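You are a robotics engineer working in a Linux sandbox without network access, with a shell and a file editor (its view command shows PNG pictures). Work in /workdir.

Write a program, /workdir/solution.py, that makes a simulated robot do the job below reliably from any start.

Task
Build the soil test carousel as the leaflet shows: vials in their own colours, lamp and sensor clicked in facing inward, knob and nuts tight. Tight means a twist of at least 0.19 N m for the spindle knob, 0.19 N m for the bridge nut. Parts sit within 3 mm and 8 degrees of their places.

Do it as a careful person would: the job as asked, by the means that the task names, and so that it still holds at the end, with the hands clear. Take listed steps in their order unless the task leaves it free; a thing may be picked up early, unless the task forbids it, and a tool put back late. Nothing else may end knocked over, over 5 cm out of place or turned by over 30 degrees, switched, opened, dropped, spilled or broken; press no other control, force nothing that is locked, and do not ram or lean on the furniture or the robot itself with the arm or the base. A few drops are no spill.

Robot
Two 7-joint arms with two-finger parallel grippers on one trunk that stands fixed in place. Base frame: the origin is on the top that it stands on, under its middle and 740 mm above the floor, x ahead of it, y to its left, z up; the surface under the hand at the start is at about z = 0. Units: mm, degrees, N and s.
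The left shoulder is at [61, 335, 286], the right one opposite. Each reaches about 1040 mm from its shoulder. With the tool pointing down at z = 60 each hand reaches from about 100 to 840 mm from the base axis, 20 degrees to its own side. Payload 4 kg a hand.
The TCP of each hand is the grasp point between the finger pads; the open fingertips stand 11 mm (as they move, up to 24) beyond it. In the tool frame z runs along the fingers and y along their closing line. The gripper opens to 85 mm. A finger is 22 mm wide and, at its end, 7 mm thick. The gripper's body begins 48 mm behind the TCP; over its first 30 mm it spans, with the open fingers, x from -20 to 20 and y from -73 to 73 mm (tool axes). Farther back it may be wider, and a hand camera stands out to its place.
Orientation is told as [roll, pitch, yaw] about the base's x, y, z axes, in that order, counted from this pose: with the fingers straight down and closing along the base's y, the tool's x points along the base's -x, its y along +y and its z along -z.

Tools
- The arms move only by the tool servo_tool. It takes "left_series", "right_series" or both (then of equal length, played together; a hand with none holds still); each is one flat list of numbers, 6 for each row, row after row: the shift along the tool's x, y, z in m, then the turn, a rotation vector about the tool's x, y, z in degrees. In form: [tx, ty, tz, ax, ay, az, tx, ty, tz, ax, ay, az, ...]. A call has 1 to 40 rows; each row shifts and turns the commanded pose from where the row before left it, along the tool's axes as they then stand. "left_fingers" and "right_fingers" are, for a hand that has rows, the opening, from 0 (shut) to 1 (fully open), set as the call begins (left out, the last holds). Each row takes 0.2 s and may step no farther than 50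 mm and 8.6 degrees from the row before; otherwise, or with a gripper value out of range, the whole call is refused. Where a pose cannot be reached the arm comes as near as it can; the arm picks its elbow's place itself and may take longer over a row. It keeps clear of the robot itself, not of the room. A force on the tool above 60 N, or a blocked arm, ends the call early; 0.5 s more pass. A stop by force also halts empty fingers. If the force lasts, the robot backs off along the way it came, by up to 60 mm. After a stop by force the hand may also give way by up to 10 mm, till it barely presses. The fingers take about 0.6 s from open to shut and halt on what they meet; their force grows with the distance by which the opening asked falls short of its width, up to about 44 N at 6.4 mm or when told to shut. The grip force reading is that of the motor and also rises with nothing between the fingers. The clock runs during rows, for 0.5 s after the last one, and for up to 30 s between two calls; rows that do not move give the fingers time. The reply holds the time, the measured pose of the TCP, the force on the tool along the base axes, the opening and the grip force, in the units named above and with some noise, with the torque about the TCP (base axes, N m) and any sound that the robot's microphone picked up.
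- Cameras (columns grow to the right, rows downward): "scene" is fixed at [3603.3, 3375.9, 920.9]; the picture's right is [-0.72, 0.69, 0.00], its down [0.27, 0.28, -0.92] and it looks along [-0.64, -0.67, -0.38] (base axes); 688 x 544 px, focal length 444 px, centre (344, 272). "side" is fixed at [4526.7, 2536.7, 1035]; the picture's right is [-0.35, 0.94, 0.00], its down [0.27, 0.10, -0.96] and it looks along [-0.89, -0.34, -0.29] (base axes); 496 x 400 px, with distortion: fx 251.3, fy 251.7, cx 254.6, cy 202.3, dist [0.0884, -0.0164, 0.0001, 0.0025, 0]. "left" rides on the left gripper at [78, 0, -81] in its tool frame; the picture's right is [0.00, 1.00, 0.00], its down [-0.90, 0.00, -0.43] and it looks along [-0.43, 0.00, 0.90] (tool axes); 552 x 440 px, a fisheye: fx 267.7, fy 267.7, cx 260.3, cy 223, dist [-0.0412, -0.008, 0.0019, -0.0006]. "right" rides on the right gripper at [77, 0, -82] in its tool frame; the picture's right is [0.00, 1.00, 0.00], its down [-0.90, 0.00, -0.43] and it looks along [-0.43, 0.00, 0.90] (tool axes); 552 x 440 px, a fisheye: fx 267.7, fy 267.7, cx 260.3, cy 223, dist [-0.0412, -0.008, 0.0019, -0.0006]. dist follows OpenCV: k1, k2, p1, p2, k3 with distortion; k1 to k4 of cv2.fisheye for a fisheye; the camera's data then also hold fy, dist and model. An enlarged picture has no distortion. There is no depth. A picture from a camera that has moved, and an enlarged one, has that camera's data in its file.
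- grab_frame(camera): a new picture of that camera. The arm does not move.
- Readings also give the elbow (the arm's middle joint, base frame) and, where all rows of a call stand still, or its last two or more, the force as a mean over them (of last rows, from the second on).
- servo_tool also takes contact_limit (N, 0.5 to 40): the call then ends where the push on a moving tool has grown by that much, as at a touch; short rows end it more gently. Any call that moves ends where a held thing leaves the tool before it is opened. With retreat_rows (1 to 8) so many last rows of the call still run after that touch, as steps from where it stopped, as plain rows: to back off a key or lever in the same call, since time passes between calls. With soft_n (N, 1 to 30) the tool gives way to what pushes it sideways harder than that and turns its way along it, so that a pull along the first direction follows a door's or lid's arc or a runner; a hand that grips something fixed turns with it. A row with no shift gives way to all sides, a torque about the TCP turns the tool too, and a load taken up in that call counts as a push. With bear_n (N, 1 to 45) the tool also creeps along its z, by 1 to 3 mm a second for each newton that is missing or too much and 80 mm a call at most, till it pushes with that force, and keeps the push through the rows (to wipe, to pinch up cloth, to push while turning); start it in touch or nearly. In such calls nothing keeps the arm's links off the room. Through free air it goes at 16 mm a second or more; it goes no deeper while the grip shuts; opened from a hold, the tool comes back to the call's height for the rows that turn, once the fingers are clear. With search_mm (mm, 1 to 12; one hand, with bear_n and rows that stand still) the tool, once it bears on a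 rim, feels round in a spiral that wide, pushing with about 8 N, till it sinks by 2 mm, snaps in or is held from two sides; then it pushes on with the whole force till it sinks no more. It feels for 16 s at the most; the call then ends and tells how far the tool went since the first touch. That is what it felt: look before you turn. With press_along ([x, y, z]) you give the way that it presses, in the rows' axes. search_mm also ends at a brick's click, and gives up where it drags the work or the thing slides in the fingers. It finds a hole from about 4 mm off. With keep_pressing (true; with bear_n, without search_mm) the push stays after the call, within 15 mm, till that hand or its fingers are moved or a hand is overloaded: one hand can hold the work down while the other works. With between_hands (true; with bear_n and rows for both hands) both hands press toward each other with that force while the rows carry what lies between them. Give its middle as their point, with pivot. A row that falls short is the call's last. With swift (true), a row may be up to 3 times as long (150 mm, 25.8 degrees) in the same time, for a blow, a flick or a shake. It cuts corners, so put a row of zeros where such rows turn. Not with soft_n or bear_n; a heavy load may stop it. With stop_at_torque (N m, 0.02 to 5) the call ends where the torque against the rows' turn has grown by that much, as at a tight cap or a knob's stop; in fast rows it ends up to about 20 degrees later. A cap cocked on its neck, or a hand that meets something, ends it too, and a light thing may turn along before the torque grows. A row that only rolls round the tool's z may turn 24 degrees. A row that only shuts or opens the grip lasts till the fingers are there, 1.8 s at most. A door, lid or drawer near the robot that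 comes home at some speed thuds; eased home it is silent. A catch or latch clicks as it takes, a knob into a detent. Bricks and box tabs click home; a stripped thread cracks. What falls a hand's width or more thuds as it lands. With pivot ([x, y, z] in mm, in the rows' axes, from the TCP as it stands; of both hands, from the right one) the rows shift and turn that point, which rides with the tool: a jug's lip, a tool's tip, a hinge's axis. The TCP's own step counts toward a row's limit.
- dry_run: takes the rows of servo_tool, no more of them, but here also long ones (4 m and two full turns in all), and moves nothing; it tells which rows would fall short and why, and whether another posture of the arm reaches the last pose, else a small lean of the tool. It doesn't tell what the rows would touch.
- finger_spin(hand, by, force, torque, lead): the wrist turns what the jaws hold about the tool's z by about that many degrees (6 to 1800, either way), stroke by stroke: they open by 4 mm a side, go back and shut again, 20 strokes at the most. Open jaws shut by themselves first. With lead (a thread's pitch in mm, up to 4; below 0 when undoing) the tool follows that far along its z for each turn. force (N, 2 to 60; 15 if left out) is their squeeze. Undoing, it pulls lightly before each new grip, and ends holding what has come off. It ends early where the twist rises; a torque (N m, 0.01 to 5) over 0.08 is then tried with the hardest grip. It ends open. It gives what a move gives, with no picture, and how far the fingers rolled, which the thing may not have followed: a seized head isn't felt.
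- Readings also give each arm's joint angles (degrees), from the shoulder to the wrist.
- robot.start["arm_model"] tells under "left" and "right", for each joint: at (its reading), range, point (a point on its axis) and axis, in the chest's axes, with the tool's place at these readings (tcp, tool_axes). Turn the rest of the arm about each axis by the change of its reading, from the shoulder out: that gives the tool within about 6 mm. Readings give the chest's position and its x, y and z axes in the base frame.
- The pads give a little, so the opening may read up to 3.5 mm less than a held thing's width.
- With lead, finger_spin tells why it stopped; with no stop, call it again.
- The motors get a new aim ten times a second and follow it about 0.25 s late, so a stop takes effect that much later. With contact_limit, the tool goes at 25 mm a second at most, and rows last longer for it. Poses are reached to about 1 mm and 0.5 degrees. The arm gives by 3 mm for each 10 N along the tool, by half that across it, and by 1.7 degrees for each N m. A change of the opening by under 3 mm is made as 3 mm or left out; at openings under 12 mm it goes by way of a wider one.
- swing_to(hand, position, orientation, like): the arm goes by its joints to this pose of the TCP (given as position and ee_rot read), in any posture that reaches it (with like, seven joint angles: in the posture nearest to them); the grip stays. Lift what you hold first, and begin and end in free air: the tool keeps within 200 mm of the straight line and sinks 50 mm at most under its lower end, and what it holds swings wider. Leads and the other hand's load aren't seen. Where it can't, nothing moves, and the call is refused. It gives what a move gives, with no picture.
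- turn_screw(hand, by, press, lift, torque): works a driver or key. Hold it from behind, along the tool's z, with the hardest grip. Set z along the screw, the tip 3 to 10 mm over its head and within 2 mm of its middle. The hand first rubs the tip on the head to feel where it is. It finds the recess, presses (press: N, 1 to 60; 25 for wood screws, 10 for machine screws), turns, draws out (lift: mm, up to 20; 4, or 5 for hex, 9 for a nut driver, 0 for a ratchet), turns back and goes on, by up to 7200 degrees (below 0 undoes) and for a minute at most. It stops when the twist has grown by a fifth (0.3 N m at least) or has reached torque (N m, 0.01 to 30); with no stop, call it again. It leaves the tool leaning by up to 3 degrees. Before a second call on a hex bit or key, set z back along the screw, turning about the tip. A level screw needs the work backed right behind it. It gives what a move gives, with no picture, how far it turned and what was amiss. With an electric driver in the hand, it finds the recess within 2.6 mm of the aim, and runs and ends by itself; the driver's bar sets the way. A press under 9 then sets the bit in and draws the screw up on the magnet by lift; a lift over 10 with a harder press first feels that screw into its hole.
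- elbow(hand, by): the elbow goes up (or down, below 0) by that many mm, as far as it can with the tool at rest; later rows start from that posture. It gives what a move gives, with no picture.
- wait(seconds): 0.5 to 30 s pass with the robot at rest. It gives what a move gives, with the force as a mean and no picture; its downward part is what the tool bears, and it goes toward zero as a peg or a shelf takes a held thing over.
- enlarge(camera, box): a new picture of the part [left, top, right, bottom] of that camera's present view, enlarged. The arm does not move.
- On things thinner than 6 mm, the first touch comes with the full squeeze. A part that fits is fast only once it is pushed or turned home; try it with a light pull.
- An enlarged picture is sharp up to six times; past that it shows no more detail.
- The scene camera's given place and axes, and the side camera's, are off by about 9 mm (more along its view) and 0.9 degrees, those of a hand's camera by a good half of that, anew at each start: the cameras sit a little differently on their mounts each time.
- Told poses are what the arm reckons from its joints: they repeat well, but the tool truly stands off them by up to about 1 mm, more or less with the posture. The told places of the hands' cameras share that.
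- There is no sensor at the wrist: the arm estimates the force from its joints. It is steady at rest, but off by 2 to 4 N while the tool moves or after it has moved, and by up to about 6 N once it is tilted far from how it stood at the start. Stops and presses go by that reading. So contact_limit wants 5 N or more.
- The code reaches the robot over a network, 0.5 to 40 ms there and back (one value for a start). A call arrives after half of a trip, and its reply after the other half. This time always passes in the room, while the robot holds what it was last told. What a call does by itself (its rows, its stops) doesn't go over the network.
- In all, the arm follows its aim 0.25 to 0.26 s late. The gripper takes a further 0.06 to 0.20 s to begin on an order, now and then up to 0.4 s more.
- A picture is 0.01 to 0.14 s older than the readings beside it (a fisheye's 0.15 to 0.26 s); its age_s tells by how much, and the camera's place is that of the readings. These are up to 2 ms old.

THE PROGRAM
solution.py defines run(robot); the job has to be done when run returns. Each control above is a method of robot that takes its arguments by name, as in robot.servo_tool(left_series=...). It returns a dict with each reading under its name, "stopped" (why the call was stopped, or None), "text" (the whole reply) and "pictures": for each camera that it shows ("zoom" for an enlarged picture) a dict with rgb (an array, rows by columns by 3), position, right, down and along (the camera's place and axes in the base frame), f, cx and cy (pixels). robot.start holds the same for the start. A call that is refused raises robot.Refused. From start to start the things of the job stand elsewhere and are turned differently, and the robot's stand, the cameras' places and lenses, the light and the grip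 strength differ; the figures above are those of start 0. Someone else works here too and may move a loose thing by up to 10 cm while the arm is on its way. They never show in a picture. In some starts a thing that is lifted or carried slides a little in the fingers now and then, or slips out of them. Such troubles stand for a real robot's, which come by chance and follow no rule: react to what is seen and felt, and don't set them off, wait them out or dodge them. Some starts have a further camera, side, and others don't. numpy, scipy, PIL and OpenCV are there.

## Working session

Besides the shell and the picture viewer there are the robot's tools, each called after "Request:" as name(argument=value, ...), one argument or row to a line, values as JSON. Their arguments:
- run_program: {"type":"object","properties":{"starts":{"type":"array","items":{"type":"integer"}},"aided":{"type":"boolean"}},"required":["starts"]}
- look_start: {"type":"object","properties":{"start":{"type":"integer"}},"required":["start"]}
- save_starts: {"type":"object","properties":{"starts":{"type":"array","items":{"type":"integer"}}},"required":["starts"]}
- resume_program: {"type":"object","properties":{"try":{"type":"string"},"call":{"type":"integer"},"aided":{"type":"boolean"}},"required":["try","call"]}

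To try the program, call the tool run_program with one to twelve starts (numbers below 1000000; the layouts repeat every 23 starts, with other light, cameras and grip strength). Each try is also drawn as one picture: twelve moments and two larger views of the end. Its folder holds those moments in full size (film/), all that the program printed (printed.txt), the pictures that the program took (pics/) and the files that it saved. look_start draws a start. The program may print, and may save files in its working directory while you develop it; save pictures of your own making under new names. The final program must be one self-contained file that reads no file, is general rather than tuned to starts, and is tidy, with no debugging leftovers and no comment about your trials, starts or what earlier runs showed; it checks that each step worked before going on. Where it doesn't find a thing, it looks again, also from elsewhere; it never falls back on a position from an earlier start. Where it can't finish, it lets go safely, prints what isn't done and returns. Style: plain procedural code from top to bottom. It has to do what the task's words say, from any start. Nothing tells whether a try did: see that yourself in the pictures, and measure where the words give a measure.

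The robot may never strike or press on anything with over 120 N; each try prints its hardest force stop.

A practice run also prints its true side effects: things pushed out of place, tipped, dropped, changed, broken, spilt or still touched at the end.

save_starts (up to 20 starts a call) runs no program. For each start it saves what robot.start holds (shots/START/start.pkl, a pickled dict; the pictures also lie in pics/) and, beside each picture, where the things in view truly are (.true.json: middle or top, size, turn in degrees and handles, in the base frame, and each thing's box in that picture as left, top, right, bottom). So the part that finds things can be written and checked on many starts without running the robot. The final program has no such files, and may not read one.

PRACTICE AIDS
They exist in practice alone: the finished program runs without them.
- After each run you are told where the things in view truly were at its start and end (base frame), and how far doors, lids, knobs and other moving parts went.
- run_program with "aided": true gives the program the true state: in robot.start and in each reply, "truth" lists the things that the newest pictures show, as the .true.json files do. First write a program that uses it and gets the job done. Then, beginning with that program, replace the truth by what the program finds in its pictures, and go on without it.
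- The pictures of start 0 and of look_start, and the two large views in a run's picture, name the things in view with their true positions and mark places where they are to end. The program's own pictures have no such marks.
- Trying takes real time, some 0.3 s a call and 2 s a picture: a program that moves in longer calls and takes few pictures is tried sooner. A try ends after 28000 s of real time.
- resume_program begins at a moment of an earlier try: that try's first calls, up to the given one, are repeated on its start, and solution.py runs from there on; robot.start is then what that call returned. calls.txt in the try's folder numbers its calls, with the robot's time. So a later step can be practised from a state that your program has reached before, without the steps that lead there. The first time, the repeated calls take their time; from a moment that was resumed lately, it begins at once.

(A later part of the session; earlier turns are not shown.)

```bash
cd /workdir && cat src/p3*.py src/p4*.py
```

```text
# ---------------------------------------------------------------- pictures

def camera_pose(picture):
    pose = shift(*picture['position'])
    pose[:3, :3] = Rotation.from_matrix(np.array([picture['right'], picture['down'], picture['along']]).T).as_matrix()
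    return pose


def eye_of(view):
    """Where the camera of a view really stood."""
    return view['pose'] @ state[view['hand']]['mount']


def pixels(view, points):
    local = carried(inverse(eye_of(view)), points)
    if 'dist' in view:
        radius = np.maximum(length(local[..., :2]), 1e-9)
        angle = np.arctan2(radius, local[..., 2])
        scale = angle * np.polyval([*view['dist'][::-1], 1], angle ** 2) / radius
    else:
        scale = 1 / np.maximum(local[..., 2], 1e-3)
    return local[..., :2] * (view['f'] * scale)[..., None] + [view['cx'], view['cy']]


def sampled(image, spots):
    """The image at the given pixels, zero outside it."""
    flat = np.float32(spots.reshape(-1, 2).clip(-9, 9999))
    grid = np.resize(flat, (len(flat) // 1024 + 1, 1024, 2))
    values = cv2.remap(image, grid, None, cv2.INTER_LINEAR)
    return values.reshape(-1, *image.shape[2:])[:len(flat)].reshape(*spots.shape[:-1], *image.shape[2:])


def in_frame(view, spots, margin=2):
    height, width = view['rgb'].shape[:2]
    return ((spots > margin) & (spots < [width - 1 - margin, height - 1 - margin])).all(-1)


def colour_cells(rgb):
    """Colours numbered by their cell in a cube of 64 steps a side."""
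    return (rgb / 4).clip(0, 63).astype(np.int32) @ np.int32([4096, 64, 1])


def view_of(hand, picture):
    view = {key: picture[key] for key in ('rgb', 'f', 'cx', 'cy')}
    if picture.get('model') == 'fisheye':
        view['dist'] = picture['dist']
    smooth = cv2.GaussianBlur(np.float32(picture['rgb']), (0, 0), 0.8)
    view.update(hand=hand, pose=camera_pose(picture), tool=told(hand), smooth=smooth, cells=colour_cells(smooth),
                opening=min(OPEN, max(0, round(float(reading(hand, 'width'))))))
    return view


def snap(hand, centre, half):
    """An enlarged picture of the space within half of the centre."""
    lens = state[hand]['lens']
    whole = dict(lens, pose=told(hand) @ inverse(lens['tool']) @ lens['pose'])
    eye = eye_of(whole)
    middle = pixels(whole, centre)
    radius = max(46, lens['f'] * math.atan2(half, length(centre - eye[:3, 3])))
    size = lens['rgb'].shape[1::-1]
    middle = middle.clip(40, np.array(size) - 40)
    box = [*np.maximum(middle - radius, 0), *np.minimum(middle + radius, size)]
    reply = state['robot'].enlarge(camera=hand, box=[int(round(value)) for value in box])
    return view_of(hand, reply['pictures']['zoom'])


def viewpoints(hand, centre, distance):
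    """Tool poses from which the camera sees the centre clear of the fingers, and their costs."""
    home = unit((SHOULDER[hand] - centre)[:2])
    leans = [(0, 0), *(22 * turn(k * 45 * Z)[:2, 0] for k in range(8)), 35 * home, 50 * home]
    poses = np.array([tool_pose(centre, heading, lean) @ shift(-35, 0, 81 - distance)
                      for lean in leans for heading in range(0, 360, 30)])
    form = hand_shape(OPEN)
    points = np.vstack([form['fingers'][::8], form['body'][::8]])
    free = sunk(carried(poses, points), height_maps()[2]) < -15
    return poses, np.where(free, strain(hand, poses), np.inf)


def look(hands, centre, half, distance, earlier=(), wish=None):
    """A picture of a place, from a side unlike those of the earlier views; None out of reach."""
    choices = []
    for hand in hands:
        poses, costs = viewpoints(hand, centre, distance)
        for pose, cost in zip(poses[np.isfinite(costs)], costs[np.isfinite(costs)]):
            eye = carried(pose, [78, 0, -81])
            cost += 0.7 * state[hand]['parked'] + apart(pose, state[hand]['aim'])[1] / 400
            for view in earlier:
                cost += 3 * max(0, 1 - angle_between(eye - centre, view['pose'][:3, 3] - centre) / 45) ** 2
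                cost += max(0, 1 - angle_between(pose[:3, 0], view['tool'][:3, 0]) / 120) * (view['hand'] == hand)
            choices.append((cost + (wish(eye) if wish else 0), len(choices), hand, pose))
    for _, _, hand, pose in sorted(choices)[:6]:
        if travel(hand, pose, OPEN):
            return snap(hand, centre, half)
    return None


# ---------------------------------------------------------------- finding the kit

def kit_guess(views):
    """The kit's pose from wide pictures, by the blue mat on the green table, and how well it matches."""
    cell, reach = 6, 1300
    axis = np.arange(-reach, reach + 1, cell)
    ground = np.stack([*np.meshgrid(axis, axis, indexing='ij'), np.full((len(axis),) * 2, MAT_TOP)], -1)
    signs, seen = np.zeros((*ground.shape[:2], 2), np.float32), np.zeros(ground.shape[:2], np.float32)
    for view in views:
        spots = pixels(view, ground)
        rgb = sampled(np.float32(view['rgb']), spots)
        red, green, blue = np.moveaxis(np.log(rgb + 8), -1, 0)
        way = unit(ground - view['pose'][:3, 3])
        good = (rgb.max(-1) > 60) & (rgb[..., 0] < 250) & (way[..., 2] < -0.4) & in_frame(view, spots)
        mat = ((blue - red - 0.04) / 0.08).clip(-1, 1) * (green - blue < 0.1) - (green - blue >= 0.1)
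        wood = ((red - blue - 0.3) / 0.15).clip(0, 1)
        signs += np.stack([mat, wood], -1) * good[..., None]
        seen += good
    signs /= np.maximum(seen, 1)[..., None]

    x, y = np.meshgrid(*[np.arange(-450, 451, cell)] * 2, indexing='ij')
    def inside(a, b, middle_x, middle_y=0):
        return (np.abs(x - middle_x) < a) & (np.abs(y - middle_y) < b)
    racks = sum(inside(19, 19, a, b) for a in (67.5, 127.5) for b in (150, 205, 260))
    mat = 2.0 * inside(155, 352, 12.5) - inside(195, 392, 12.5) - 2 * inside(75, 97.5, -4) - 2 * racks
    pattern = np.float32(np.stack([mat, 4 * racks], -1))
    best = (-np.inf, None)
    for angle in range(0, 360, 3):
        spin = cv2.getRotationMatrix2D((75, 75), angle, 1)
        match = cv2.matchTemplate(signs, cv2.warpAffine(pattern, spin, x.shape), cv2.TM_CCORR)
        _, score, _, (column, row) = cv2.minMaxLoc(match)
        if score > best[0]:
            best = (score, shift(axis[row + 75], axis[column + 75]) @ turn(angle * Z))
    return best[1], best[0] / np.abs(mat).sum()


# ---------------------------------------------------------------- colours

PALETTE = [  # hue, saturation and brightness under a plain camera, each with its spread
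    ('mat', 207, 3, 0.28, 0.035, 0.53, 0.20), ('mat', 209, 5, 0.30, 0.05, 0.33, 0.30),
    ('table', 104, 6, 0.27, 0.03, 0.54, 0.20), ('table', 108, 8, 0.29, 0.04, 0.33, 0.30),
    ('wood', 34, 3, 0.48, 0.06, 0.65, 0.30),
    ('red', 3, 5, 0.74, 0.12, 0.55, 0.45), ('orange', 23, 3.5, 0.80, 0.12, 0.58, 0.45),
    ('yellow', 42, 3.5, 0.78, 0.12, 0.62, 0.45), ('green', 127, 8, 0.58, 0.14, 0.38, 0.50),
    ('teal', 175, 7, 0.58, 0.13, 0.42, 0.45), ('blue', 214, 4, 0.60, 0.13, 0.36, 0.50),
    ('purple', 280, 10, 0.44, 0.13, 0.36, 0.50), ('brass', 42, 4, 0.62, 0.12, 0.45, 0.50),
    ('red', 5, 4, 0.62, 0.12, 0.82, 0.25), ('orange', 25, 3, 0.65, 0.11, 0.88, 0.25),
    ('yellow', 44, 3, 0.64, 0.11, 0.90, 0.25), ('green', 118, 8, 0.42, 0.09, 0.63, 0.25),
    ('blue', 215, 4, 0.40, 0.11, 0.64, 0.25), ('purple', 286, 9, 0.32, 0.09, 0.62, 0.25),
    ('black', 38, 9, 0.17, 0.05, 0.25, 0.45), ('white', 40, 8, 0.18, 0.06, 0.70, 0.28),
    ('steel', 40, 14, 0.13, 0.06, 0.58, 0.35), ('steel', 200, 16, 0.12, 0.07, 0.42, 0.25)]
GROUND = ('mat', 'table', 'wood')
NEUTRAL = ('black', 'white', 'steel')
TONES = np.float32([[0.3, 0.3, 0.3], [0.8, -0.8, 0], [0.4, 0.4, -0.8]]).T   # brightness and two colour differences


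def colour_tables(views):
    """For one camera, how likely each pixel value shows each colour; the mat tells its exposure and cast."""
    points = carried(places['board'], [[x, y, MAT_TOP] for x in range(-130, 160, 9) for y in range(-340, 340, 9)])
    seen = np.vstack([sampled(view['rgb'], pixels(view, points[in_sight(view, points, scene())])) for view in views])
    gain = np.median(seen[seen[:, 2] >= seen[:, 0]], 0) / [0.385, 0.467, 0.535]
    noise = RANDOM.standard_t(6, (150000, 3))
    density = {}
    for colour, *figures in PALETTE:
        hue, saturation, brightness = (noise * figures[1::2]).T
        hsv = np.c_[(figures[0] + hue) % 360, (figures[2] + saturation).clip(0, 1), figures[4] * np.exp(brightness)]
        cells = colour_cells(cv2.cvtColor(np.float32([hsv]), cv2.COLOR_HSV2RGB)[0] * gain)
        counts = np.bincount(cells, minlength=64 ** 3).reshape(64, 64, 64)
        density[colour] = density.get(colour, 0) + gaussian_filter(np.float32(counts), 0.7).ravel()
    rivals = {colour: counts * (1 if colour in GROUND else 0.03 if colour in NEUTRAL else 0.2)
              for colour, counts in density.items()}
    total = sum(rivals.values()) + 0.05
    return {colour: counts / (counts + total - rivals[colour]) for colour, counts in density.items()}


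def chance(view, colour, cells=None):
    """For each pixel, or for each of the given colour cells, how likely it shows that colour."""
    return state[view['hand']]['colours'][colour][view['cells'] if cells is None else cells]


# ---------------------------------------------------------------- measuring by edges

def in_sight(view, points, others):
    """Which points a view shows, with the other things and the hand's own fingers in the way."""
    shown = in_frame(view, pixels(view, points), 4)
    blockers = [*others, (hand_shape(view['opening']), view['tool'])]
    shown[shown] = ~hidden(points[shown], eye_of(view)[:3, 3], blockers)
    return shown


def visible_edges(view, form, pose, others, rough=False):
    """The edges that a view shows: points and outward ways in the thing's frame, and the colour inside."""
    point, run, first, second, into_first, into_second = form['edges'].transpose(1, 0, 2)
    sight = unit(carried(inverse(pose), eye_of(view)[:3, 3]) - point)
    a, b = (first * sight).sum(1), (second * sight).sum(1)
    border = (a > 0) != (b > 0)
    crease = (np.minimum(a, b) > 0.2) & ((first * second).sum(1) < 0.5)
    grazed = border & ~(first.any(1) & second.any(1)) & (np.maximum(a, b) < 0.25)
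    wanted = border & (form['edge_colour'] != 'any') if rough else border | crease
    keep = np.flatnonzero(wanted & ~grazed & (length(np.cross(run, sight)) > 0.3))
    keep = keep[in_sight(view, carried(pose, point[keep]), [(form, pose), *others])]
    across = unit(np.cross(run, sight))
    across *= -np.sign((across * np.where((a > 0)[:, None], into_first, into_second)).sum(1))[:, None]
    return point[keep], across[keep], np.where(border, form['edge_colour'], 'any')[keep]


def edge_misses(view, pose, edges, reach):
    """For each edge point: where it is, its outward way, how far out the picture has the edge, and a weight."""
    points, across, colours = carried(pose, edges[0]), edges[1] @ pose[:3, :3].T, edges[2]
    eye = eye_of(view)
    grain = float(np.median((points - eye[:3, 3]) @ eye[:3, 2])) / view['f']
    reach = max(reach, 2.5 * grain)
    step = max(0.7 * grain, reach / 14)
    count = math.ceil(reach / step) + 3
    offsets = np.arange(-count, count + 1) * step
    spots = pixels(view, points[:, None] + offsets[:, None] * across[:, None])
    profile, inside = sampled(view['smooth'], spots), in_frame(view, spots)
    slope = length((profile[:, 2:] - profile[:, :-2]) @ TONES) * (inside[:, 2:] & inside[:, :-2])
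    left, middle, right = slope[:, 1:-3], slope[:, 2:-2], slope[:, 3:-1]
    fitting = np.zeros_like(middle)
    for colour in set(colours) - {'any'}:
        likely = chance(view, colour, colour_cells(profile[colours == colour]))
        inner, outer = likely[:, :-6] + likely[:, 1:-5], likely[:, 6:] + likely[:, 5:-1]
        fitting[colours == colour] = ((inner - outer) / 2).clip(0)
    strength = middle ** 2 / (middle ** 2 + 7 ** 2) * (middle >= left) * (middle > right)
    merit = strength * (0.3 + fitting) * (1 + 0.15 * np.log1p(middle)) * np.exp(-(offsets[3:-3] / reach) ** 2)
    pick = np.arange(len(points)), merit.argmax(1)
    bend = np.minimum(left[pick] - 2 * middle[pick] + right[pick], -1e-6)
    miss = offsets[3:-3][pick[1]] + step * (0.5 * (left[pick] - right[pick]) / bend).clip(-1, 1)
    return points, across, miss, strength[pick] * (0.4 + 0.6 * fitting[pick]), grain


def robust_step(rows, misses, weights, scales, slack, drift):
    """The step that best explains the misses, with the whole drift from the first guess held near slack."""
    step = np.zeros(len(slack))
    for _ in range(4):
        trust = weights / (1 + ((misses - rows @ step) / scales) ** 2) ** 2
        step = np.linalg.solve(rows.T @ (rows * trust[:, None]) + np.diag(slack ** -2.0),
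                               rows.T @ (trust * misses) - drift / slack ** 2)
    return step


def edge_rows(view, pose, edges, reach, pivot):
    """One view's part of a fit: how a step of the thing about the pivot moves each edge, and the misses."""
    points, across, miss, strength, grain = edge_misses(view, pose, edges, reach)
    weight = strength * min(1, 100 / len(points)) / (0.2 ** 2 + (0.5 * grain) ** 2)
    scale = np.full(len(points), max(0.5 * reach, 1.2 * grain))
    return np.c_[across, np.cross(points - pivot, across)], miss, weight, scale, strength


def fitted(form, pose, views, others, reaches=(3, 2, 1.5, 1, 0.7), slack=(8, 8, 8, 25, 25, 25), axes=STILL):
    """The pose at which the thing's edges lie on those in the views; slack is along and about the axes.

    Also gives how many of its edge points an average view bears out, and how many it should show.
    """
    frame = np.kron(np.eye(2), axes[:3, :3])
    slack = np.r_[slack[:3], np.radians(slack[3:]), [0.6 if len(views) > 1 else 0.001] * 3 * len(views)]
    drift, borne, count = np.zeros(len(slack)), 0.0, 0
    for turn_number, reach in enumerate(reaches):
        if turn_number % 2 == 0:
            edges = [visible_edges(view, form, pose, others, reach > 4) for view in views]
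        pivot, parts = carried(pose, form['centre']), []
        for view, seen, offset, own in zip(views, edges, drift[6:].reshape(-1, 3), np.eye(len(views))):
            if len(seen[0]):
                moves, *rest = edge_rows(view, shift(*offset) @ pose, seen, reach, pivot)
                parts.append((np.c_[moves @ frame, np.kron(own, moves[:, :3])], *rest))
        if not parts:
            break
        rows, misses, weights, scales, strengths = (np.concatenate(column) for column in zip(*parts))
        step = robust_step(rows, misses, weights, scales, slack, drift)
        drift += step
        pose = nudged(pose, frame @ step[:6], pivot)
        borne, count = np.sqrt(strengths) @ np.exp(-((misses - rows @ step) / (1.3 * scales)) ** 2), len(misses)
    return pose, borne / len(views), count / len(views)


def calibrate(views):
    """Finds the board, the plate and how each camera sits on its mount, with the arm's small error in each view."""
    names = ('board', 'plate')
    drift = np.zeros(6 * (4 + len(views)))
    for turn_number, reach in enumerate((24, 18, 14, 10, 7, 5, 5, 4, 3, 3, 2, 2, 1.5, 1, 0.8, 0.8)):
        arm_error = np.repeat([0.4, 0.0015], 3) * (1 if reach < 6 else 0.001)
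        slack = np.r_[[30, 30, 0.01, 1e-5, 1e-5, 0.1] * 2, [5, 5, 10, 0.015, 0.015, 0.015] * 2, np.tile(arm_error, len(views))]
        if turn_number % 4 == 0:
            edges = {(i, name): visible_edges(view, shapes[name], places[name], scene(name))
                     for i, view in enumerate(views) for name in names}
        parts = []
        for (i, name), seen in edges.items():
            if len(seen[0]):
                view, pivot = views[i], places[name][:3, 3]
                moves, *rest = edge_rows(view, places[name], seen, reach, pivot)
                eye = eye_of(view)
                swings = moves[:, 3:] + np.cross(pivot - eye[:3, 3], moves[:, :3])
                rows = np.zeros((len(moves), 4 + len(views), 6))
                rows[:, names.index(name)] = moves
                rows[:, 4 + i] = -np.c_[moves[:, :3] @ eye[:3, :3], swings @ eye[:3, :3]]
                rows[:, 2 + HANDS.index(view['hand'])] = rows[:, 4 + i]
                parts.append((rows.reshape(len(moves), -1), *rest[:3]))
        step = robust_step(*(np.concatenate(column) for column in zip(*parts)), slack, drift)
        drift += step
        steps = step.reshape(-1, 6)
        for name, move in zip(names, steps):
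            places[name] = nudged(places[name], move, places[name][:3, 3])
        for hand, move in zip(HANDS, steps[2:]):
            state[hand]['mount'] = state[hand]['mount'] @ nudged(STILL, move, np.zeros(3))
        for view, move in zip(views, steps[4:]):
            view['pose'] = view['pose'] @ nudged(STILL, move, np.zeros(3))
    places['surroundings'] = places['board']
```

```bash
cd /workdir && cat src/p5*.py src/p6*.py
```

```text
# ---------------------------------------------------------------- finding the parts

def account_for(view, things, afresh=False):
    """Notes which pixels of a view the ground and the things explain, and which the things may hide."""
    if afresh:
        spots = np.int32(pixels(view, mat_rim(view)).round())
        mat = cv2.fillPoly(np.zeros(view['rgb'].shape[:2], np.uint8), [spots], 1)
        view['known'] = np.max([chance(view, 'wood'), chance(view, 'mat') * cv2.dilate(mat, np.ones((9, 9))),
                                chance(view, 'table') * (1 - cv2.erode(mat, np.ones((9, 9))))], 0)
        view['covered'] = np.zeros(mat.shape, bool)
        things = [*things, (hand_shape(view['opening']), view['tool'])]
    eye, masks = eye_of(view), {}
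    for form, pose in things:
        for piece in form['solids']:
            corners = carried(pose, piece['corners'])
            ahead = (corners - eye[:3, 3]) @ eye[:3, 2] > 15
            if ahead.sum() > 2 and piece['colour'] not in ('any', *GROUND):
                mask = masks.setdefault(piece['colour'], np.zeros(view['known'].shape, np.uint8))
                cv2.fillConvexPoly(mask, cv2.convexHull(np.int32(pixels(view, corners[ahead]).round())), 1)
    for colour, mask in masks.items():
        mask = cv2.dilate(mask, np.ones((5, 5)))
        for alike in NEUTRAL if colour in NEUTRAL else [colour]:
            view['known'] = np.maximum(view['known'], chance(view, alike) * mask)
        view['covered'] |= mask > 0


def mat_rim(view):
    """The part of the mat's rim that lies ahead of the camera."""
    corners = carried(places['board'] @ shift(12.5, 0, MAT_TOP), np.c_[oblong(156, 356), np.zeros(4)])
    rim = np.linspace(corners, np.roll(corners, -1, 0), 30, axis=1).reshape(-1, 3)
    eye = eye_of(view)
    return rim + eye[:3, 2] * (15 - (rim - eye[:3, 3]) @ eye[:3, 2]).clip(0)[:, None]


def gain(view, colour):
    """For each pixel, how much better that colour would explain it; steel may mirror anything."""
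    better = chance(view, colour) - view['known']
    return np.where(view['covered'] | (colour == 'steel'), better.clip(-0.25), better)


def candidates(form, views, middle, reach):
    """The likeliest places for a thing within reach of the middle, by its colour in all the views."""
    cell = 5
    axes = [np.arange(-half, half + 1, cell) for half in reach]
    ground = carried(middle, np.stack(np.meshgrid(*axes, [0], indexing='ij'), -1).reshape(-1, 3))
    heights = (8, 18, 30, 44, 60, 80, 105)
    votes, count = np.zeros((2, len(heights), len(ground)), np.float32)
    points = np.array([ground * [1, 1, 0] + height * Z for height in heights])
    for view in views:
        spots = pixels(view, points)
        weight = in_frame(view, spots) * (300 / length(points - view['pose'][:3, 3])) ** 2
        votes += sampled(gain(view, form['key']).clip(-0.5), spots) * weight
        count += weight
    votes *= sunk(points[:, :, None], height_maps(*set(places) - {'surroundings', 'robot'})[1]) < 0
    votes = (votes / (count + 0.7)).reshape(len(heights), len(axes[0]), -1)
    votes = gaussian_filter(votes.clip(0), (0.5, *[min(form['radius'], 30) / cell / 4] * 2)).ravel()
    points, found = points.reshape(-1, 3), []
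    while len(found) < 4 and votes.max() > 0.04:
        found.append(points[votes.argmax()])
        votes[length((points - found[-1]) * [1, 1, 0.5]) < 10 + 0.6 * form['radius']] = 0
    return found


def colour_scores(form, poses, views, gains, ground, count=150):
    """For each pose, the area in mm2 that it explains in an average view, and the area that it takes up."""
    pick = np.flatnonzero(form['skin_colour'] != 'any')
    share = max(1, len(pick) / count)
    pick = pick[np.arange(0, len(pick) - 0.5, share).astype(int)]
    points = carried(poses, form['skin'][pick, 0])
    normals = form['skin'][pick, 1] @ np.swapaxes(poses[:, :3, :3], 1, 2)
    layers = np.searchsorted(colours_of(form), form['skin_colour'][pick])
    scores, areas = np.zeros((2, len(poses)))
    for view, maps in zip(views, gains):
        spots = pixels(view, points)
        facing = (normals * unit(eye_of(view)[:3, 3] - points)).sum(-1).clip(0) * in_frame(view, spots)
        column, row = np.moveaxis((spots + 0.5).clip(0, np.array(maps.shape[:0:-1]) - 1).astype(int), -1, 0)
        scores += (facing * maps[layers, row, column]) @ form['skin_area'][pick]
        areas += facing @ form['skin_area'][pick]
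    floor, tops = ground
    scores -= 0.03 * areas * ((sunk(points, floor) - 1.5).clip(0) + (-sunk(points, tops) - 3).clip(0))
    return scores * share / len(views), areas * share / len(views)


def colours_of(form):
    return sorted(set(form['skin_colour']) - {'any'})


def jittered(form, poses, millimetres, degrees):
    """Each pose shifted and turned about the thing's centre by chance."""
    centres = carried(poses, form['centre'][None])[:, 0]
    turns = Rotation.from_rotvec(RANDOM.normal(0, degrees, (len(poses), 3)), degrees=True).as_matrix()
    moved = poses.copy()
    moved[:, :3, :3] = turns @ poses[:, :3, :3]
    moved[:, :3, 3] = centres + RANDOM.normal(0, millimetres, centres.shape) - moved[:, :3, :3] @ form['centre']
    return moved


def levelled(form, pose):
    """The nearest pose in which the thing's axis is plumb."""
    axis = pose[:3, 2] * math.copysign(1, pose[2, 2])
    step = np.r_[0, 0, 0, unit(np.cross(axis, Z)) * math.radians(angle_between(axis, Z))]
    return nudged(pose, step, carried(pose, form['centre']))


def twins(form, pose):
    """The poses in which a thing fills nearly the same space, in a group for each side that may be up."""
    centre, sector = shift(*form['centre']), 360 // form['sides']
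    return [np.array([pose @ centre @ flip @ turn((angle + spin) * Z) @ inverse(centre)
                      for spin in ([0] if form['round'] else range(-sector // 2, sector // 2, 5))])
            for flip in ([STILL] if form['flips'] else [STILL, FLIP]) for angle in range(0, 360, sector)]


def unlike(form, a, b):
    """The angle by which two poses of a thing differ in a way that matters."""
    tilt = angle_between(a[:3, 2], b[:3, 2])
    if form['flips']:
        return min(tilt, 180 - tilt)
    return tilt if form['round'] else apart(a, b)[1]


def climbed(form, poses, views, gains, ground, stages, swing=70):
    """The pose that explains most, reached by trial and error from the best of the given ones."""
    scores = colour_scores(form, poses, views, gains, ground, 150 if len(poses) > 100 else 1000)[0]
    for keep, millimetres in stages:
        poses = poses[np.argsort(-scores)[:keep]]
        litter = min(48, 192 // len(poses))
        young = jittered(form, np.repeat(poses, litter, 0), millimetres, millimetres * swing / form['radius'])
        young[::litter] = poses
        scores = colour_scores(form, young, views, gains, ground)[0].reshape(len(poses), litter)
        poses, scores = young[scores.argmax(1) + litter * np.arange(len(poses))], scores.max(1)
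    return poses[scores.argmax()], scores.max()


def clearest(views, centre, count):
    """The views that show a place largest."""
    views = [view for view in views if in_frame(view, pixels(view, centre), 8)]
    return sorted(views, key=lambda view: length(view['pose'][:3, 3] - centre) / view['f'])[:count]


def mouth_evidence(form, pose, views, others):
    """Above zero where the pictures show the open end dark inside, and the shut end even."""
    evidence = 0.0
    radius, height = form['mouth']
    ring = np.c_[circle(radius), np.full(len(circle(radius)), height + 0.3)]
    for sign, end in zip((1, -1), twins(form, pose)):
        rim, inside = carried(end[0], ring), carried(end[0], ring * [0.6, 0.6, 1])
        for view in views:
            facing = unit(eye_of(view)[:3, 3] - rim.mean(0)) @ end[0, :3, 2]
            if facing > 0.25 and in_sight(view, rim, others).mean() > 0.7:
                outer, inner = (sampled(view['smooth'], pixels(view, points)) @ TONES[:, 0] + 5 for points in (rim, inside))
                evidence += sign * facing * (np.clip(np.log(np.median(outer) / np.quantile(inner, 0.3)), 0, 0.4) - 0.17)
    return evidence


def search(name, centres, views, hint=None):
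    """A part near one of the centres: its pose, how well it matches, and its lead over its best twin.

    The hint is a pose near the first centre that is tried in any case.
    """
    form, others = shapes[name], scene(name, 'surroundings')
    ground = height_maps(*set(places) - {'surroundings', 'robot'})[0], height_maps(name)[0]
    rough, trials, results = [], [], []
    for centre in centres:
        near = clearest(views, centre, 5)
        if len(near) < 2:
            continue
        evidence = near, [np.array([gain(view, colour) for colour in colours_of(form)]) for view in near], ground
        seeds = np.array([shift(*centre) @ turn(heading * Z) @ turn(tilt * X) @ turn(spin * Z) @ shift(*-form['centre'])
                          for heading in range(0, 360, 15) for tilt, spin in
                          [(0, 0), (0, 7), (180, 0), (45, 0), (90, 0), (90, 90), (90, 180), (90, 270)]])
        seeds = jittered(form, np.repeat(seeds, 2, 0), 2 + form['radius'] / 12, 4)
        stages = [(24, 4), (24, 3), (16, 2.5), (12, 2), (8, 1.5), (4, 1), (2, 0.7)]
        rough.append((*climbed(form, seeds, *evidence, stages), evidence))
        if hint is not None and centre is centres[0]:
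            rough.append((*climbed(form, hint[None], *evidence, [(1, 1)], 0), evidence))
            trials += [(hint, 70, evidence), (levelled(form, hint), 0, evidence)]
    least = 0.6 * max([25] + [score for _, score, _ in rough])
    for pose, _, evidence in [entry for entry in rough if entry[1] > least]:
        starts = [(twin, 70) for twin in twins(form, pose)]
        starts += [(twin, 0) for twin in twins(form, levelled(form, pose))]
        for start, swing in starts:
            twin, score = climbed(form, start, *evidence, [(1, 2.5), (1, 1.5), (1, 0.7)], swing)
            if score > least:
                trials.append((twin, swing, evidence))
    reaches = [reach for reach in (12, 8, 6, 4.5) if reach < form['radius'] / 6] + [3, 2, 1.5, 1, 0.7]
    for pose, swing, evidence in trials:
        slack = (8, 8, 8, 25, 25, 25) if swing else (8, 8, 8, 0.01, 0.01, 25)
        pose, borne, count = fitted(form, pose, evidence[0], others, reaches, slack)
        score, area = np.ravel(colour_scores(form, pose[None], *evidence, 1000))
        merit = score / 25 + borne - (0.4 if swing else 0.37) * count
        merit += 60 * mouth_evidence(form, pose, evidence[0], others) if form['mouth'] else 0
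        results.append((merit, pose, score / max(area, 1), borne / max(count, 1)))
    if not results:
        return None, (0, 0), 0.0
    merit, pose, *match = max(results, key=lambda result: result[0])
    return pose, match, merit - max([result[0] for result in results if unlike(form, result[1], pose) > 40] + [-99])


# ---------------------------------------------------------------- choosing a grasp and a goal

VIALS = [f'{colour} vial' for colour in RING_ANGLE]
STEPS = [['bearing'], ['carousel'], ['knob'], VIALS, ['lamp'], ['sensor'], ['spacer 1', 'spacer 2'],
         ['bridge'], ['nut 1', 'nut 2'], ['funnel']]
SEATS = {  # what a part goes on, and its pose there
    'bearing': ('plate', shift(z=PLATE_TOP)), 'carousel': ('plate', shift(z=38)), 'knob': ('plate', shift(z=86)),
    **{f'{colour} vial': ('carousel', ring_place(colour) @ shift(z=3.7)) for colour in RING_ANGLE},
    'lamp': ('plate', shift(*SOCKET * [1, -1], 27)), 'sensor': ('plate', shift(*SOCKET, 27) @ turn(180 * Z)),
    'spacer 1': ('plate', shift(*POST * [1, -1], PLATE_TOP)), 'spacer 2': ('plate', shift(*POST, PLATE_TOP)),
    'bridge': ('plate', shift(POST[0], 0, 107)),
    'nut 1': ('plate', shift(*POST * [1, -1], 115)), 'nut 2': ('plate', shift(*POST, 115)),
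    'funnel': ('bridge', shift(z=-8))}
SLANTS = [0] + [sign * slant for slant in (10, 20, 30, 38, 45, 52, 60, 75, 90, 105, 120, 135) for sign in (1, -1)]

WIDE, NARROW = 15, 8   # how much wider than a part the fingers open

built = {'plate'}   # the plate and the parts that sit on it
fastened = set()    # the parts that have taken the whole twist or push


def seat_of(name):
    base, pose = SEATS[name]
    return (places[base] if base in built else seat_of(base)) @ pose


def alikes(form, pose, flips=True):
    """The poses in which a part is as good as in the given one."""
    if form['round']:
        lowest = pose[2, :2]
        pose = pose @ turn(math.degrees(math.atan2(lowest[1], lowest[0])) * Z)
    centre = shift(*form['centre'])
    spins = range(0, 360, 15) if form['round'] else (0, 180) if form['flips'] else (0,)
    return np.array([pose @ centre @ flip @ turn(spin * Z) @ inverse(centre)
                     for flip in ([STILL, FLIP] if flips and form['flips'] else [STILL]) for spin in spins])


@functools.cache
def grasps_of(name):
    """Tool poses in a part's frame that hold it, the widths held, and what each costs in firmness."""
    form, grasps = shapes[name], []
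    bodies = [piece['planes'] for piece in form['solids'] if piece['shown'] == 'all']
    for low, high, width, ways, frame in form['grips']:
        hand, tip = hand_shape(round(width + 2)), tip_of(width)
        points = np.vstack([hand['fingers'][::2], hand['body'][hand['body'][:, 2] > -70]])
        line = carried(frame, np.arange(low + 0.5, high)[:, None] * Z)
        heights = np.arange(max(high - 6, (low + high) / 2), low, -12)
        for way, slant in itertools.product(ways, SLANTS):
            axes = turn(way * Z) @ turn(slant * Y) @ FLIP
            asides = (-6, 0, 6) if len(heights) == 1 and abs(slant) > 15 else (0,)
            for height, aside, depth in itertools.product(heights, asides, (10, 7, 4, 2, 0, -2)):
                pose = frame @ shift(z=height) @ axes @ shift(aside, 0, depth - tip)
                x, _, z = carried(inverse(pose), line).T
                touch = line[(np.abs(x) < 10) & (z < tip - 1) & (z > tip - 37)]
                if len(touch) >= 4 and all(
                        (carried(pose, points) @ planes[:, :3].T - planes[:, 3]).max(1).min() > 0 for planes in bodies):
                    lever, endwise = length(touch.mean(0) - form['centre']), abs(frame[2, 1])
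                    grasps.append((pose, round(width), 5 / len(touch) + lever / 100 + abs(aside) / 20 + endwise))
    return [np.array(column) for column in zip(*grasps)]


def backed_off(poses, distance):
    """Tool poses moved as nearly upward as they can go without moving along the closing line."""
    closing, moved = poses[..., :3, 1], poses.copy()
    moved[..., :3, 3] += distance * unit(Z - closing * closing[..., 2:])
    return moved


def burden(hand, poses, openings, rise, maps):
    """How awkward and crowded each tool pose is, with the way up from it; infinite where the hand has no room."""
    costs = np.maximum(strain(hand, poses), strain(hand, shift(z=rise) @ poses))
    askew = np.abs(poses[:, 2, 1])
    costs += np.where(askew < 0.8, 10 * (askew - 0.55).clip(0), np.inf)
    for barred in state[hand]['barred']:
        alike = (poses[:, :3, :3] * barred[:3, :3]).sum((1, 2)) > 2.975
        costs[alike & (length(poses[:, :3, 3] - barred[:3, 3]) < 30)] = np.inf
    for opening in np.unique(openings):
        form = hand_shape(int(opening))
        for points, tops, margin, distance, penalty in [
                (form['fingers'], maps[0], 1.5, 0, np.inf), (form['body'], maps[1], 2.5, 0, np.inf),
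                (form['fingers'], maps[0], 1.5, 25, np.inf), (form['fingers'], maps[1], 1.5, 0, 0.6),
                (form['body'][::4], maps[2], 2.5, 0, 0.3)]:
            alive = np.flatnonzero(np.isfinite(costs) & (openings == opening))
            for some in np.array_split(alive, len(alive) // 200 + 1):
                costs[some[sunk(carried(backed_off(poses[some], distance), points), tops) > -margin]] += penalty
    return costs


def picks(hand, name, maps):
    """For each grasp, the cheapest way to take a part where it lies: cost, tool pose and opening."""
    grasps, widths, firmness = grasps_of(name)
    poses = alikes(shapes[name], places[name])[:, None] @ grasps
    costs = np.array([burden(hand, poses.reshape(-1, 4, 4), np.tile(widths + play, len(poses)), 60, maps) + extra
                      for play, extra in [(WIDE, 0), (NARROW, 0.7)]]).reshape(-1, len(grasps))
    narrow, twin = np.divmod(costs.argmin(0), len(poses))
    return (costs.min(0) + firmness + 0.3 * state[hand]['parked'], poses[twin, np.arange(len(grasps))],
            widths + np.where(narrow, NARROW, WIDE))


def clear_height(name, pose):
    """How far a part has to rise from a pose to be over what is there."""
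    form = shapes[name]
    return max(0.0, sunk(carried(pose, np.vstack([form['skin'][:, 0], form['corners']])), height_maps(name)[0]))


def suits_seat(form, grasps):
    """Which grasps are upright enough, and for a screw also central enough, to seat a part with."""
    central = length(carried(grasps, [[0, 0, 15]])[:, 0, :2]) < 1.5
    return (angle_between(grasps[:, :3, 2], -Z) < form['slant']) & (central | (not form['screw']))


def cheapest(hand, grasps, widths, costs, goals, extras, rise, maps):
    """The cheapest pair of a grasp and a goal for a hand: its cost, the grasp's number and the goal."""
    usable = np.flatnonzero(np.isfinite(costs))
    poses = (goals @ grasps[usable, None]).reshape(-1, 4, 4)
    given = (costs[usable, None] + extras).ravel()
    least = given + strain(hand, poses)
    order = np.argsort(least)[:min(6000, np.isfinite(least).sum())]
    best = (np.inf, None, None)
    for some in np.array_split(order, len(order) // 200 + 1):
        if not len(some) or least[some[0]] > best[0] - 0.2:
            break
        totals = given[some] + burden(hand, poses[some], widths[usable[some // len(goals)]] + NARROW, rise, maps)
        if totals.min() < best[0]:
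            grasp, goal = divmod(some[totals.argmin()], len(goals))
            best = (totals.min(), usable[grasp], goals[goal])
    return best


def free_spots(radius, maps):
    """Places on the mat with room for a part, well apart, and a cost for little room."""
    spots = carried(places['board'], [[x, y, MAT_TOP] for x in range(-130, 160, 10) for y in range(-340, 341, 10)])
    rooms = cv2.distanceTransform(np.uint8(np.abs(maps[0] - MAT_TOP) < 0.5), cv2.DIST_L2, 5)
    rooms = rooms[tuple((spots[:, :2] - MAP_CORNER).astype(int).T)] - radius
    chosen, costs = [], []
    while rooms.max() > 8 and len(chosen) < 14:
        chosen.append(spots[rooms.argmax()])
        costs.append(max(0, 1 - rooms.max() / 35))
        rooms[length(spots - chosen[-1]) < 70] = 0
    return chosen, np.array(costs)


def onward_grasps(hand, name, upright, maps):
    """How a hand would take a part up again from its rest: one grasp for each way of the tool, with its cost."""
    form, (grasps, widths, firmness) = shapes[name], grasps_of(name)
    if upright:
        tips = grasps[:, 2, 3] + 24 * grasps[:, 2, 2] - 11 * np.abs(grasps[:, 2, 0])
        suited, seat = np.flatnonzero(suits_seat(form, grasps) & (tips > 1)), seat_of(name)
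        poses = (alikes(form, seat, False)[:, None] @ grasps[suited]).reshape(-1, 4, 4)
        costs = burden(hand, poses, np.resize(widths[suited] + NARROW, len(poses)), clear_height(name, seat) + 15, maps)
        costs = costs.reshape(-1, len(suited)).min(0) + firmness[suited]
        order = np.argsort(costs)
    else:
        suited = np.flatnonzero(np.abs(angle_between(grasps[:, :3, 2], -Z) - 45) < 1)
        costs, order = np.full(len(suited), 5), np.argsort(-firmness[suited])
    firsts = order[np.unique(grasps[suited[order], :3, :3].round(2) + 0.0, axis=0, return_index=True)[1]]
    return [(grasps[suited[k]], widths[suited[k]], costs[k]) for k in firsts if np.isfinite(costs[k])]


def resting_goals(name, upright, maps):
    """Poses in which a part may be set down, and what it will cost to go on from each."""
    form = shapes[name]
    turns = [turn(yaw * Z) for yaw in range(0, 360, 15)] if upright else [
        turn(yaw * Z) @ turn(90 * way) for yaw in range(0, 360, 30) for way in (X, Y, -X, -Y)]
    turns = np.array(turns) @ shift(*-form['centre'])
    corners = carried(turns, form['corners'])
    turns[:, 2, 3] -= corners[..., 2].min(1)
    spots, costs = free_spots(np.abs(corners[..., :2]).max(1).min(), maps)
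    goals = np.array([shift(*spot) @ turns for spot in spots]).reshape(-1, 4, 4)
    footprints = carried(goals, np.vstack([form['corners'][::2], form['skin'][::7, 0]])) * [1, 1, 0]
    taken = np.where(sunk(footprints, maps[1]) > MAT_TOP + 0.5, np.inf, 0)
    onward = np.full(len(goals), np.inf)
    for hand in HANDS:
        for grasp, width, cost in onward_grasps(hand, name, upright, maps):
            poses = goals @ grasp
            worth = np.flatnonzero((np.abs(poses[:, 2, 1]) < 0.1) & (strain(hand, poses) + cost < onward))
            then = burden(hand, poses[worth], np.full(len(worth), width + WIDE), 70, maps) + cost
            onward[worth] = np.minimum(onward[worth], then)
    onward = onward.reshape(len(spots), len(turns))
    if form['round']:
        onward = np.where(turns[:, :3, 2] @ turns[:, :3, 2].T > 0.99, onward[:, None], np.inf).min(2)
    return goals, (onward + costs[:, None]).ravel() + taken + 2.5


def best_goal(name, grasps, widths, costs, maps, to_seat):
    """Where a part should go next, given each hand's costs of the grasps; None where it can go nowhere."""
    form, best = shapes[name], dict(cost=np.inf)
    for kind, least in [('seat', 0), ('upright', 3.5), ('lying', 9)][not to_seat:2 + form['lies']]:
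        if best['cost'] < least:
            break
        if kind == 'seat':
            goals, rise = alikes(form, seat_of(name), False), clear_height(name, seat_of(name)) + 15
            extras, unfit = np.zeros(len(goals)), np.where(suits_seat(form, grasps), 0, np.inf)
        else:
            (goals, extras), rise, unfit = resting_goals(name, kind == 'upright', maps), 20, 0
        for hand in costs:
            cost, number, goal = cheapest(hand, grasps, widths, costs[hand] + unfit, goals, extras, rise, maps)
            if cost < best['cost']:
                best = dict(cost=cost, kind=kind, hand=hand, number=number, goal=goal, rise=rise)
    return best if np.isfinite(best['cost']) else None


def best_move(name, to_seat=True, without=()):
    """How to take a part and where to bring it, as if some things were not there; None where there is no way."""
    maps, (grasps, widths, _) = height_maps(name, *without), grasps_of(name)
    ways = {hand: picks(hand, name, maps) for hand in HANDS}
    move = best_goal(name, grasps, widths, {hand: ways[hand][0] for hand in HANDS}, maps, to_seat)
    if move:
        _, tool, opening = (column[move['number']] for column in ways[move['hand']])
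        move.update(name=name, grasp=grasps[move['number']], width=int(widths[move['number']]), tool=tool, opening=int(opening))
    return move
```

```bash
cd /workdir && cat src/p7*.py src/p9*.py
```

```text
# ---------------------------------------------------------------- keeping track of the parts

PLAINEST_FIRST = ['carousel', 'funnel', 'lamp', 'sensor', 'bridge', *VIALS, 'knob', 'bearing',
                  'nut 1', 'nut 2', 'spacer 1', 'spacer 2']


def centre_of(name):
    return carried(places[name], shapes[name]['centre'])


def moved(name, before):
    """Whether a part is no longer where it was."""
    form = shapes[name]
    return length(centre_of(name) - carried(before, form['centre'])) > 2 or unlike(form, places[name], before) > 5


def over_seat(name, point, within):
    return length((point - seat_of(name)[:3, 3])[:2]) < within


def across_kit(point):
    return carried(inverse(places['board']), point)[1]


def sweep(centres, half, distance, count=2, hands=HANDS):
    """Views of each of the places from several sides."""
    views = []
    for centre in centres:
        seen = []
        for _ in range(count):
            view = look(hands, centre, half, distance, seen)
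            seen += [view] if view else []
        views += seen
    return views


def follow_plate(views):
    """Measures the plate again, which may have slid with all that is on it; tells whether it is there."""
    after, borne, count = fitted(shapes['plate'], places['plate'], views, scene('plate', 'surroundings'),
                                 (4, 3, 2, 1.5, 1, 0.7), (1, 1, 0.001, 0.001, 0.001, 0.3))
    if borne > 0.3 * count:
        shift_built(after)
    return borne > 0.3 * count


def shift_built(plate):
    motion = plate @ inverse(places['plate'])
    for name in built:
        places[name] = motion @ places[name]


def find_plate():
    """Looks for the plate round its last place, in case it has been moved."""
    form, last = shapes['plate'], places['plate']
    views = sweep([last[:3, 3]], 200, 320, 3)
    if len(views) < 2:
        return
    for view in views:
        account_for(view, scene(*built), True)
    gains = [np.array([gain(view, colour) for colour in colours_of(form)]) for view in views]
    grid = np.array([last @ shift(x, y) @ turn(yaw * Z) for yaw in range(-40, 41, 8)
                     for x in range(-108, 109, 12) for y in range(-108, 109, 12)])
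    scores = colour_scores(form, grid, views, gains, [height_maps(*built)[0]] * 2)[0]
    fits = [fitted(form, pose, views, scene(*built, 'surroundings'), (12, 10, 8, 6, 4, 3, 2, 1.5, 1, 0.7),
                   (20, 20, 0.001, 0.001, 0.001, 10)) for pose in [last, *grid[np.argsort(-scores)[:4]]]]
    shift_built(max(fits, key=lambda fit: fit[1])[0])
    if not follow_plate(views):
        shift_built(last)


def examine(name):
    """Measures a part from close by and tells whether it is there; if not, its place is forgotten."""
    form, pose, views, seen = shapes[name], places.pop(name), [], False
    places[name] = pose
    for number in range(4):
        centre, way = carried(pose, form['centre']), pose[:3, :3] @ form['telltale']
        wish = (lambda eye: 2 - 2 * abs(unit(eye - centre) @ way)) if number > 1 else None
        view = look(HANDS, centre, form['radius'] + 22, 205, views, wish)
        views += [view] if view else []
        if len(views) < 2:
            continue
        if length((centre - places['plate'][:3, 3])[:2]) < 100:
            follow_plate(views)
        for view in views:
            account_for(view, scene(name), True)
        found, (colour, edges), lead = search(name, [centre], views, pose)
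        expected = found is not None and over_seat(name, carried(found, form['centre']), 5)
        seen = colour > 0.15 and edges > 0.38 or expected and edges > 0.31
        if seen:
            pose = found
        if seen and lead > 6 and length(carried(pose, form['centre']) - centre) < 15 or not seen and number > 1:
            break
    places[name] = pose
    if not seen:
        del places[name]
    return seen


def find(names, near=None):
    """Looks for the parts that have no known place, farther and farther; tells whether all have one now."""
    rounds = [([near], 170, 300)] if near is not None else []
    for stations, half, distance in [([(35, y) for y in range(-360, 361, 180)], 215, 340),
                                     ([(x, y) for y in range(-480, 481, 160) for x in (-80, 140)], 160, 290)]:
        rounds.append((carried(places['board'], [(*station, 20) for station in stations]), half, distance))
    for centres, half, distance in rounds:
        missing = [name for name in PLAINEST_FIRST if name in names and name not in places]
        if not missing:
            break
        views = sweep(centres, half, distance, 2 if len(centres) > 1 else 3)
        for view in views:
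            account_for(view, scene(), True)
        for name in missing:
            pose = search(name, candidates(shapes[name], views, places['board'] @ shift(25), (250, 580)), views)[0]
            if pose is not None:
                places[name] = pose
                for view in views:
                    account_for(view, [(shapes[name], pose)])
        del views
        for name in sorted(set(missing) & set(places), key=lambda name: -across_kit(centre_of(name))):
            examine(name)
    return all(name in places for name in names)


def find_again(name):
    """Measures a part anew, and looks for it where it is no longer at its place."""
    centre = centre_of(name)
    if examine(name):
        return True
    if over_seat(name, centre, 15):
        places[name] = seat_of(name)
        examine(name)
    return find([name], centre)


def settle_kit(kit):
    """Learns each camera's colours and mount on a kit near that pose; tells whether the plate is there."""
    places.update(board=kit, plate=kit, surroundings=kit)
    views = []
    for hand in HANDS:
        own = sweep([carried(kit, [0, 0, PLATE_TOP])], 120, 240, 5, [hand])
        own += sweep([carried(kit, [35, y, 20]) for y in (-180, 180)], 215, 340, 1, [hand])
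        if len(own) < 3:
            return False
        state[hand].update(mount=STILL, colours=colour_tables(own))
        views += own
    calibrate(views)
    _, borne, count = fitted(shapes['plate'], places['plate'], views, scene('plate'), (1, 0.7))
    return borne > 0.35 * count


def find_kit():
    """Finds the board and the plate, with more wide pictures where the first do not do; tells whether it did."""
    views = [state[hand]['lens'] for hand in HANDS]
    for ahead, aside in [(350, 100), (450, 350), (550, 0), (300, 450)]:
        kit, match = kit_guess(views)
        if match > 0.25 and settle_kit(kit):
            return True
        for hand, side in SIDE.items():
            if travel(hand, tool_pose([ahead, aside * side, 400], 90 * side), OPEN):
                views.append(view_of(hand, state['robot'].grab_frame(camera=hand)['pictures'][hand]))
    return False


# ---------------------------------------------------------------- the job

def prepare(robot):
    state.update(robot=robot, reply=robot.start)
    for hand in HANDS:
        state[hand] = dict(mount=STILL, aim=told(hand), parked=False, balked=0, barred=[], load=[])
        state[hand]['lens'] = view_of(hand, robot.start['pictures'][hand])
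    shapes.update(board=board_shape(), plate=plate_shape(), surroundings=surroundings_shape(), robot=robot_shape(),
                  bearing=bearing_shape(), carousel=carousel_shape(), knob=nut_shape('red'), bridge=bridge_shape(),
                  lamp=module_shape('yellow'), sensor=module_shape('teal'), funnel=funnel_shape())
    places['robot'] = STILL
    shapes.update({f'{colour} vial': vial_shape(colour) for colour in RING_ANGLE})
    for number in (1, 2):
        shapes.update({f'spacer {number}': spacer_shape(), f'nut {number}': nut_shape('black')})


def sort_pairs():
    """Gives each of two like parts the post on its own side."""
    for first, second in [('spacer 1', 'spacer 2'), ('nut 1', 'nut 2')]:
        if first in places and second in places and across_kit(centre_of(first)) > across_kit(centre_of(second)):
            places[first], places[second] = places[second], places[first]


def build():
    if find_kit():
        find(list(SEATS))
        sort_pairs()
        for step in STEPS:
            if not do_step(step):
                return


def clear_hands():
    """Lowers what a hand still holds until it touches, lets it go, and takes both hands away."""
    for hand in HANDS:
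        state[hand]['aim'] = told(hand)
        if state[hand]['load']:
            feel_way(hand, shift(z=-400) @ state[hand]['aim'], 3, 7)
            let_go(hand, reading(hand, 'width'))
    for hand in HANDS:
        park(hand)


def run(robot):
    prepare(robot)
    for stage in (build, clear_hands):
        try:
            stage()
        except (robot.Refused, ValueError, IndexError, KeyError) as trouble:
            print(f'Stopped early: {trouble!r}')
    undone = [name for name in SEATS if name not in built]
    print('Not done: ' + ', '.join(undone) + '.' if undone else 'The carousel is built.')
```

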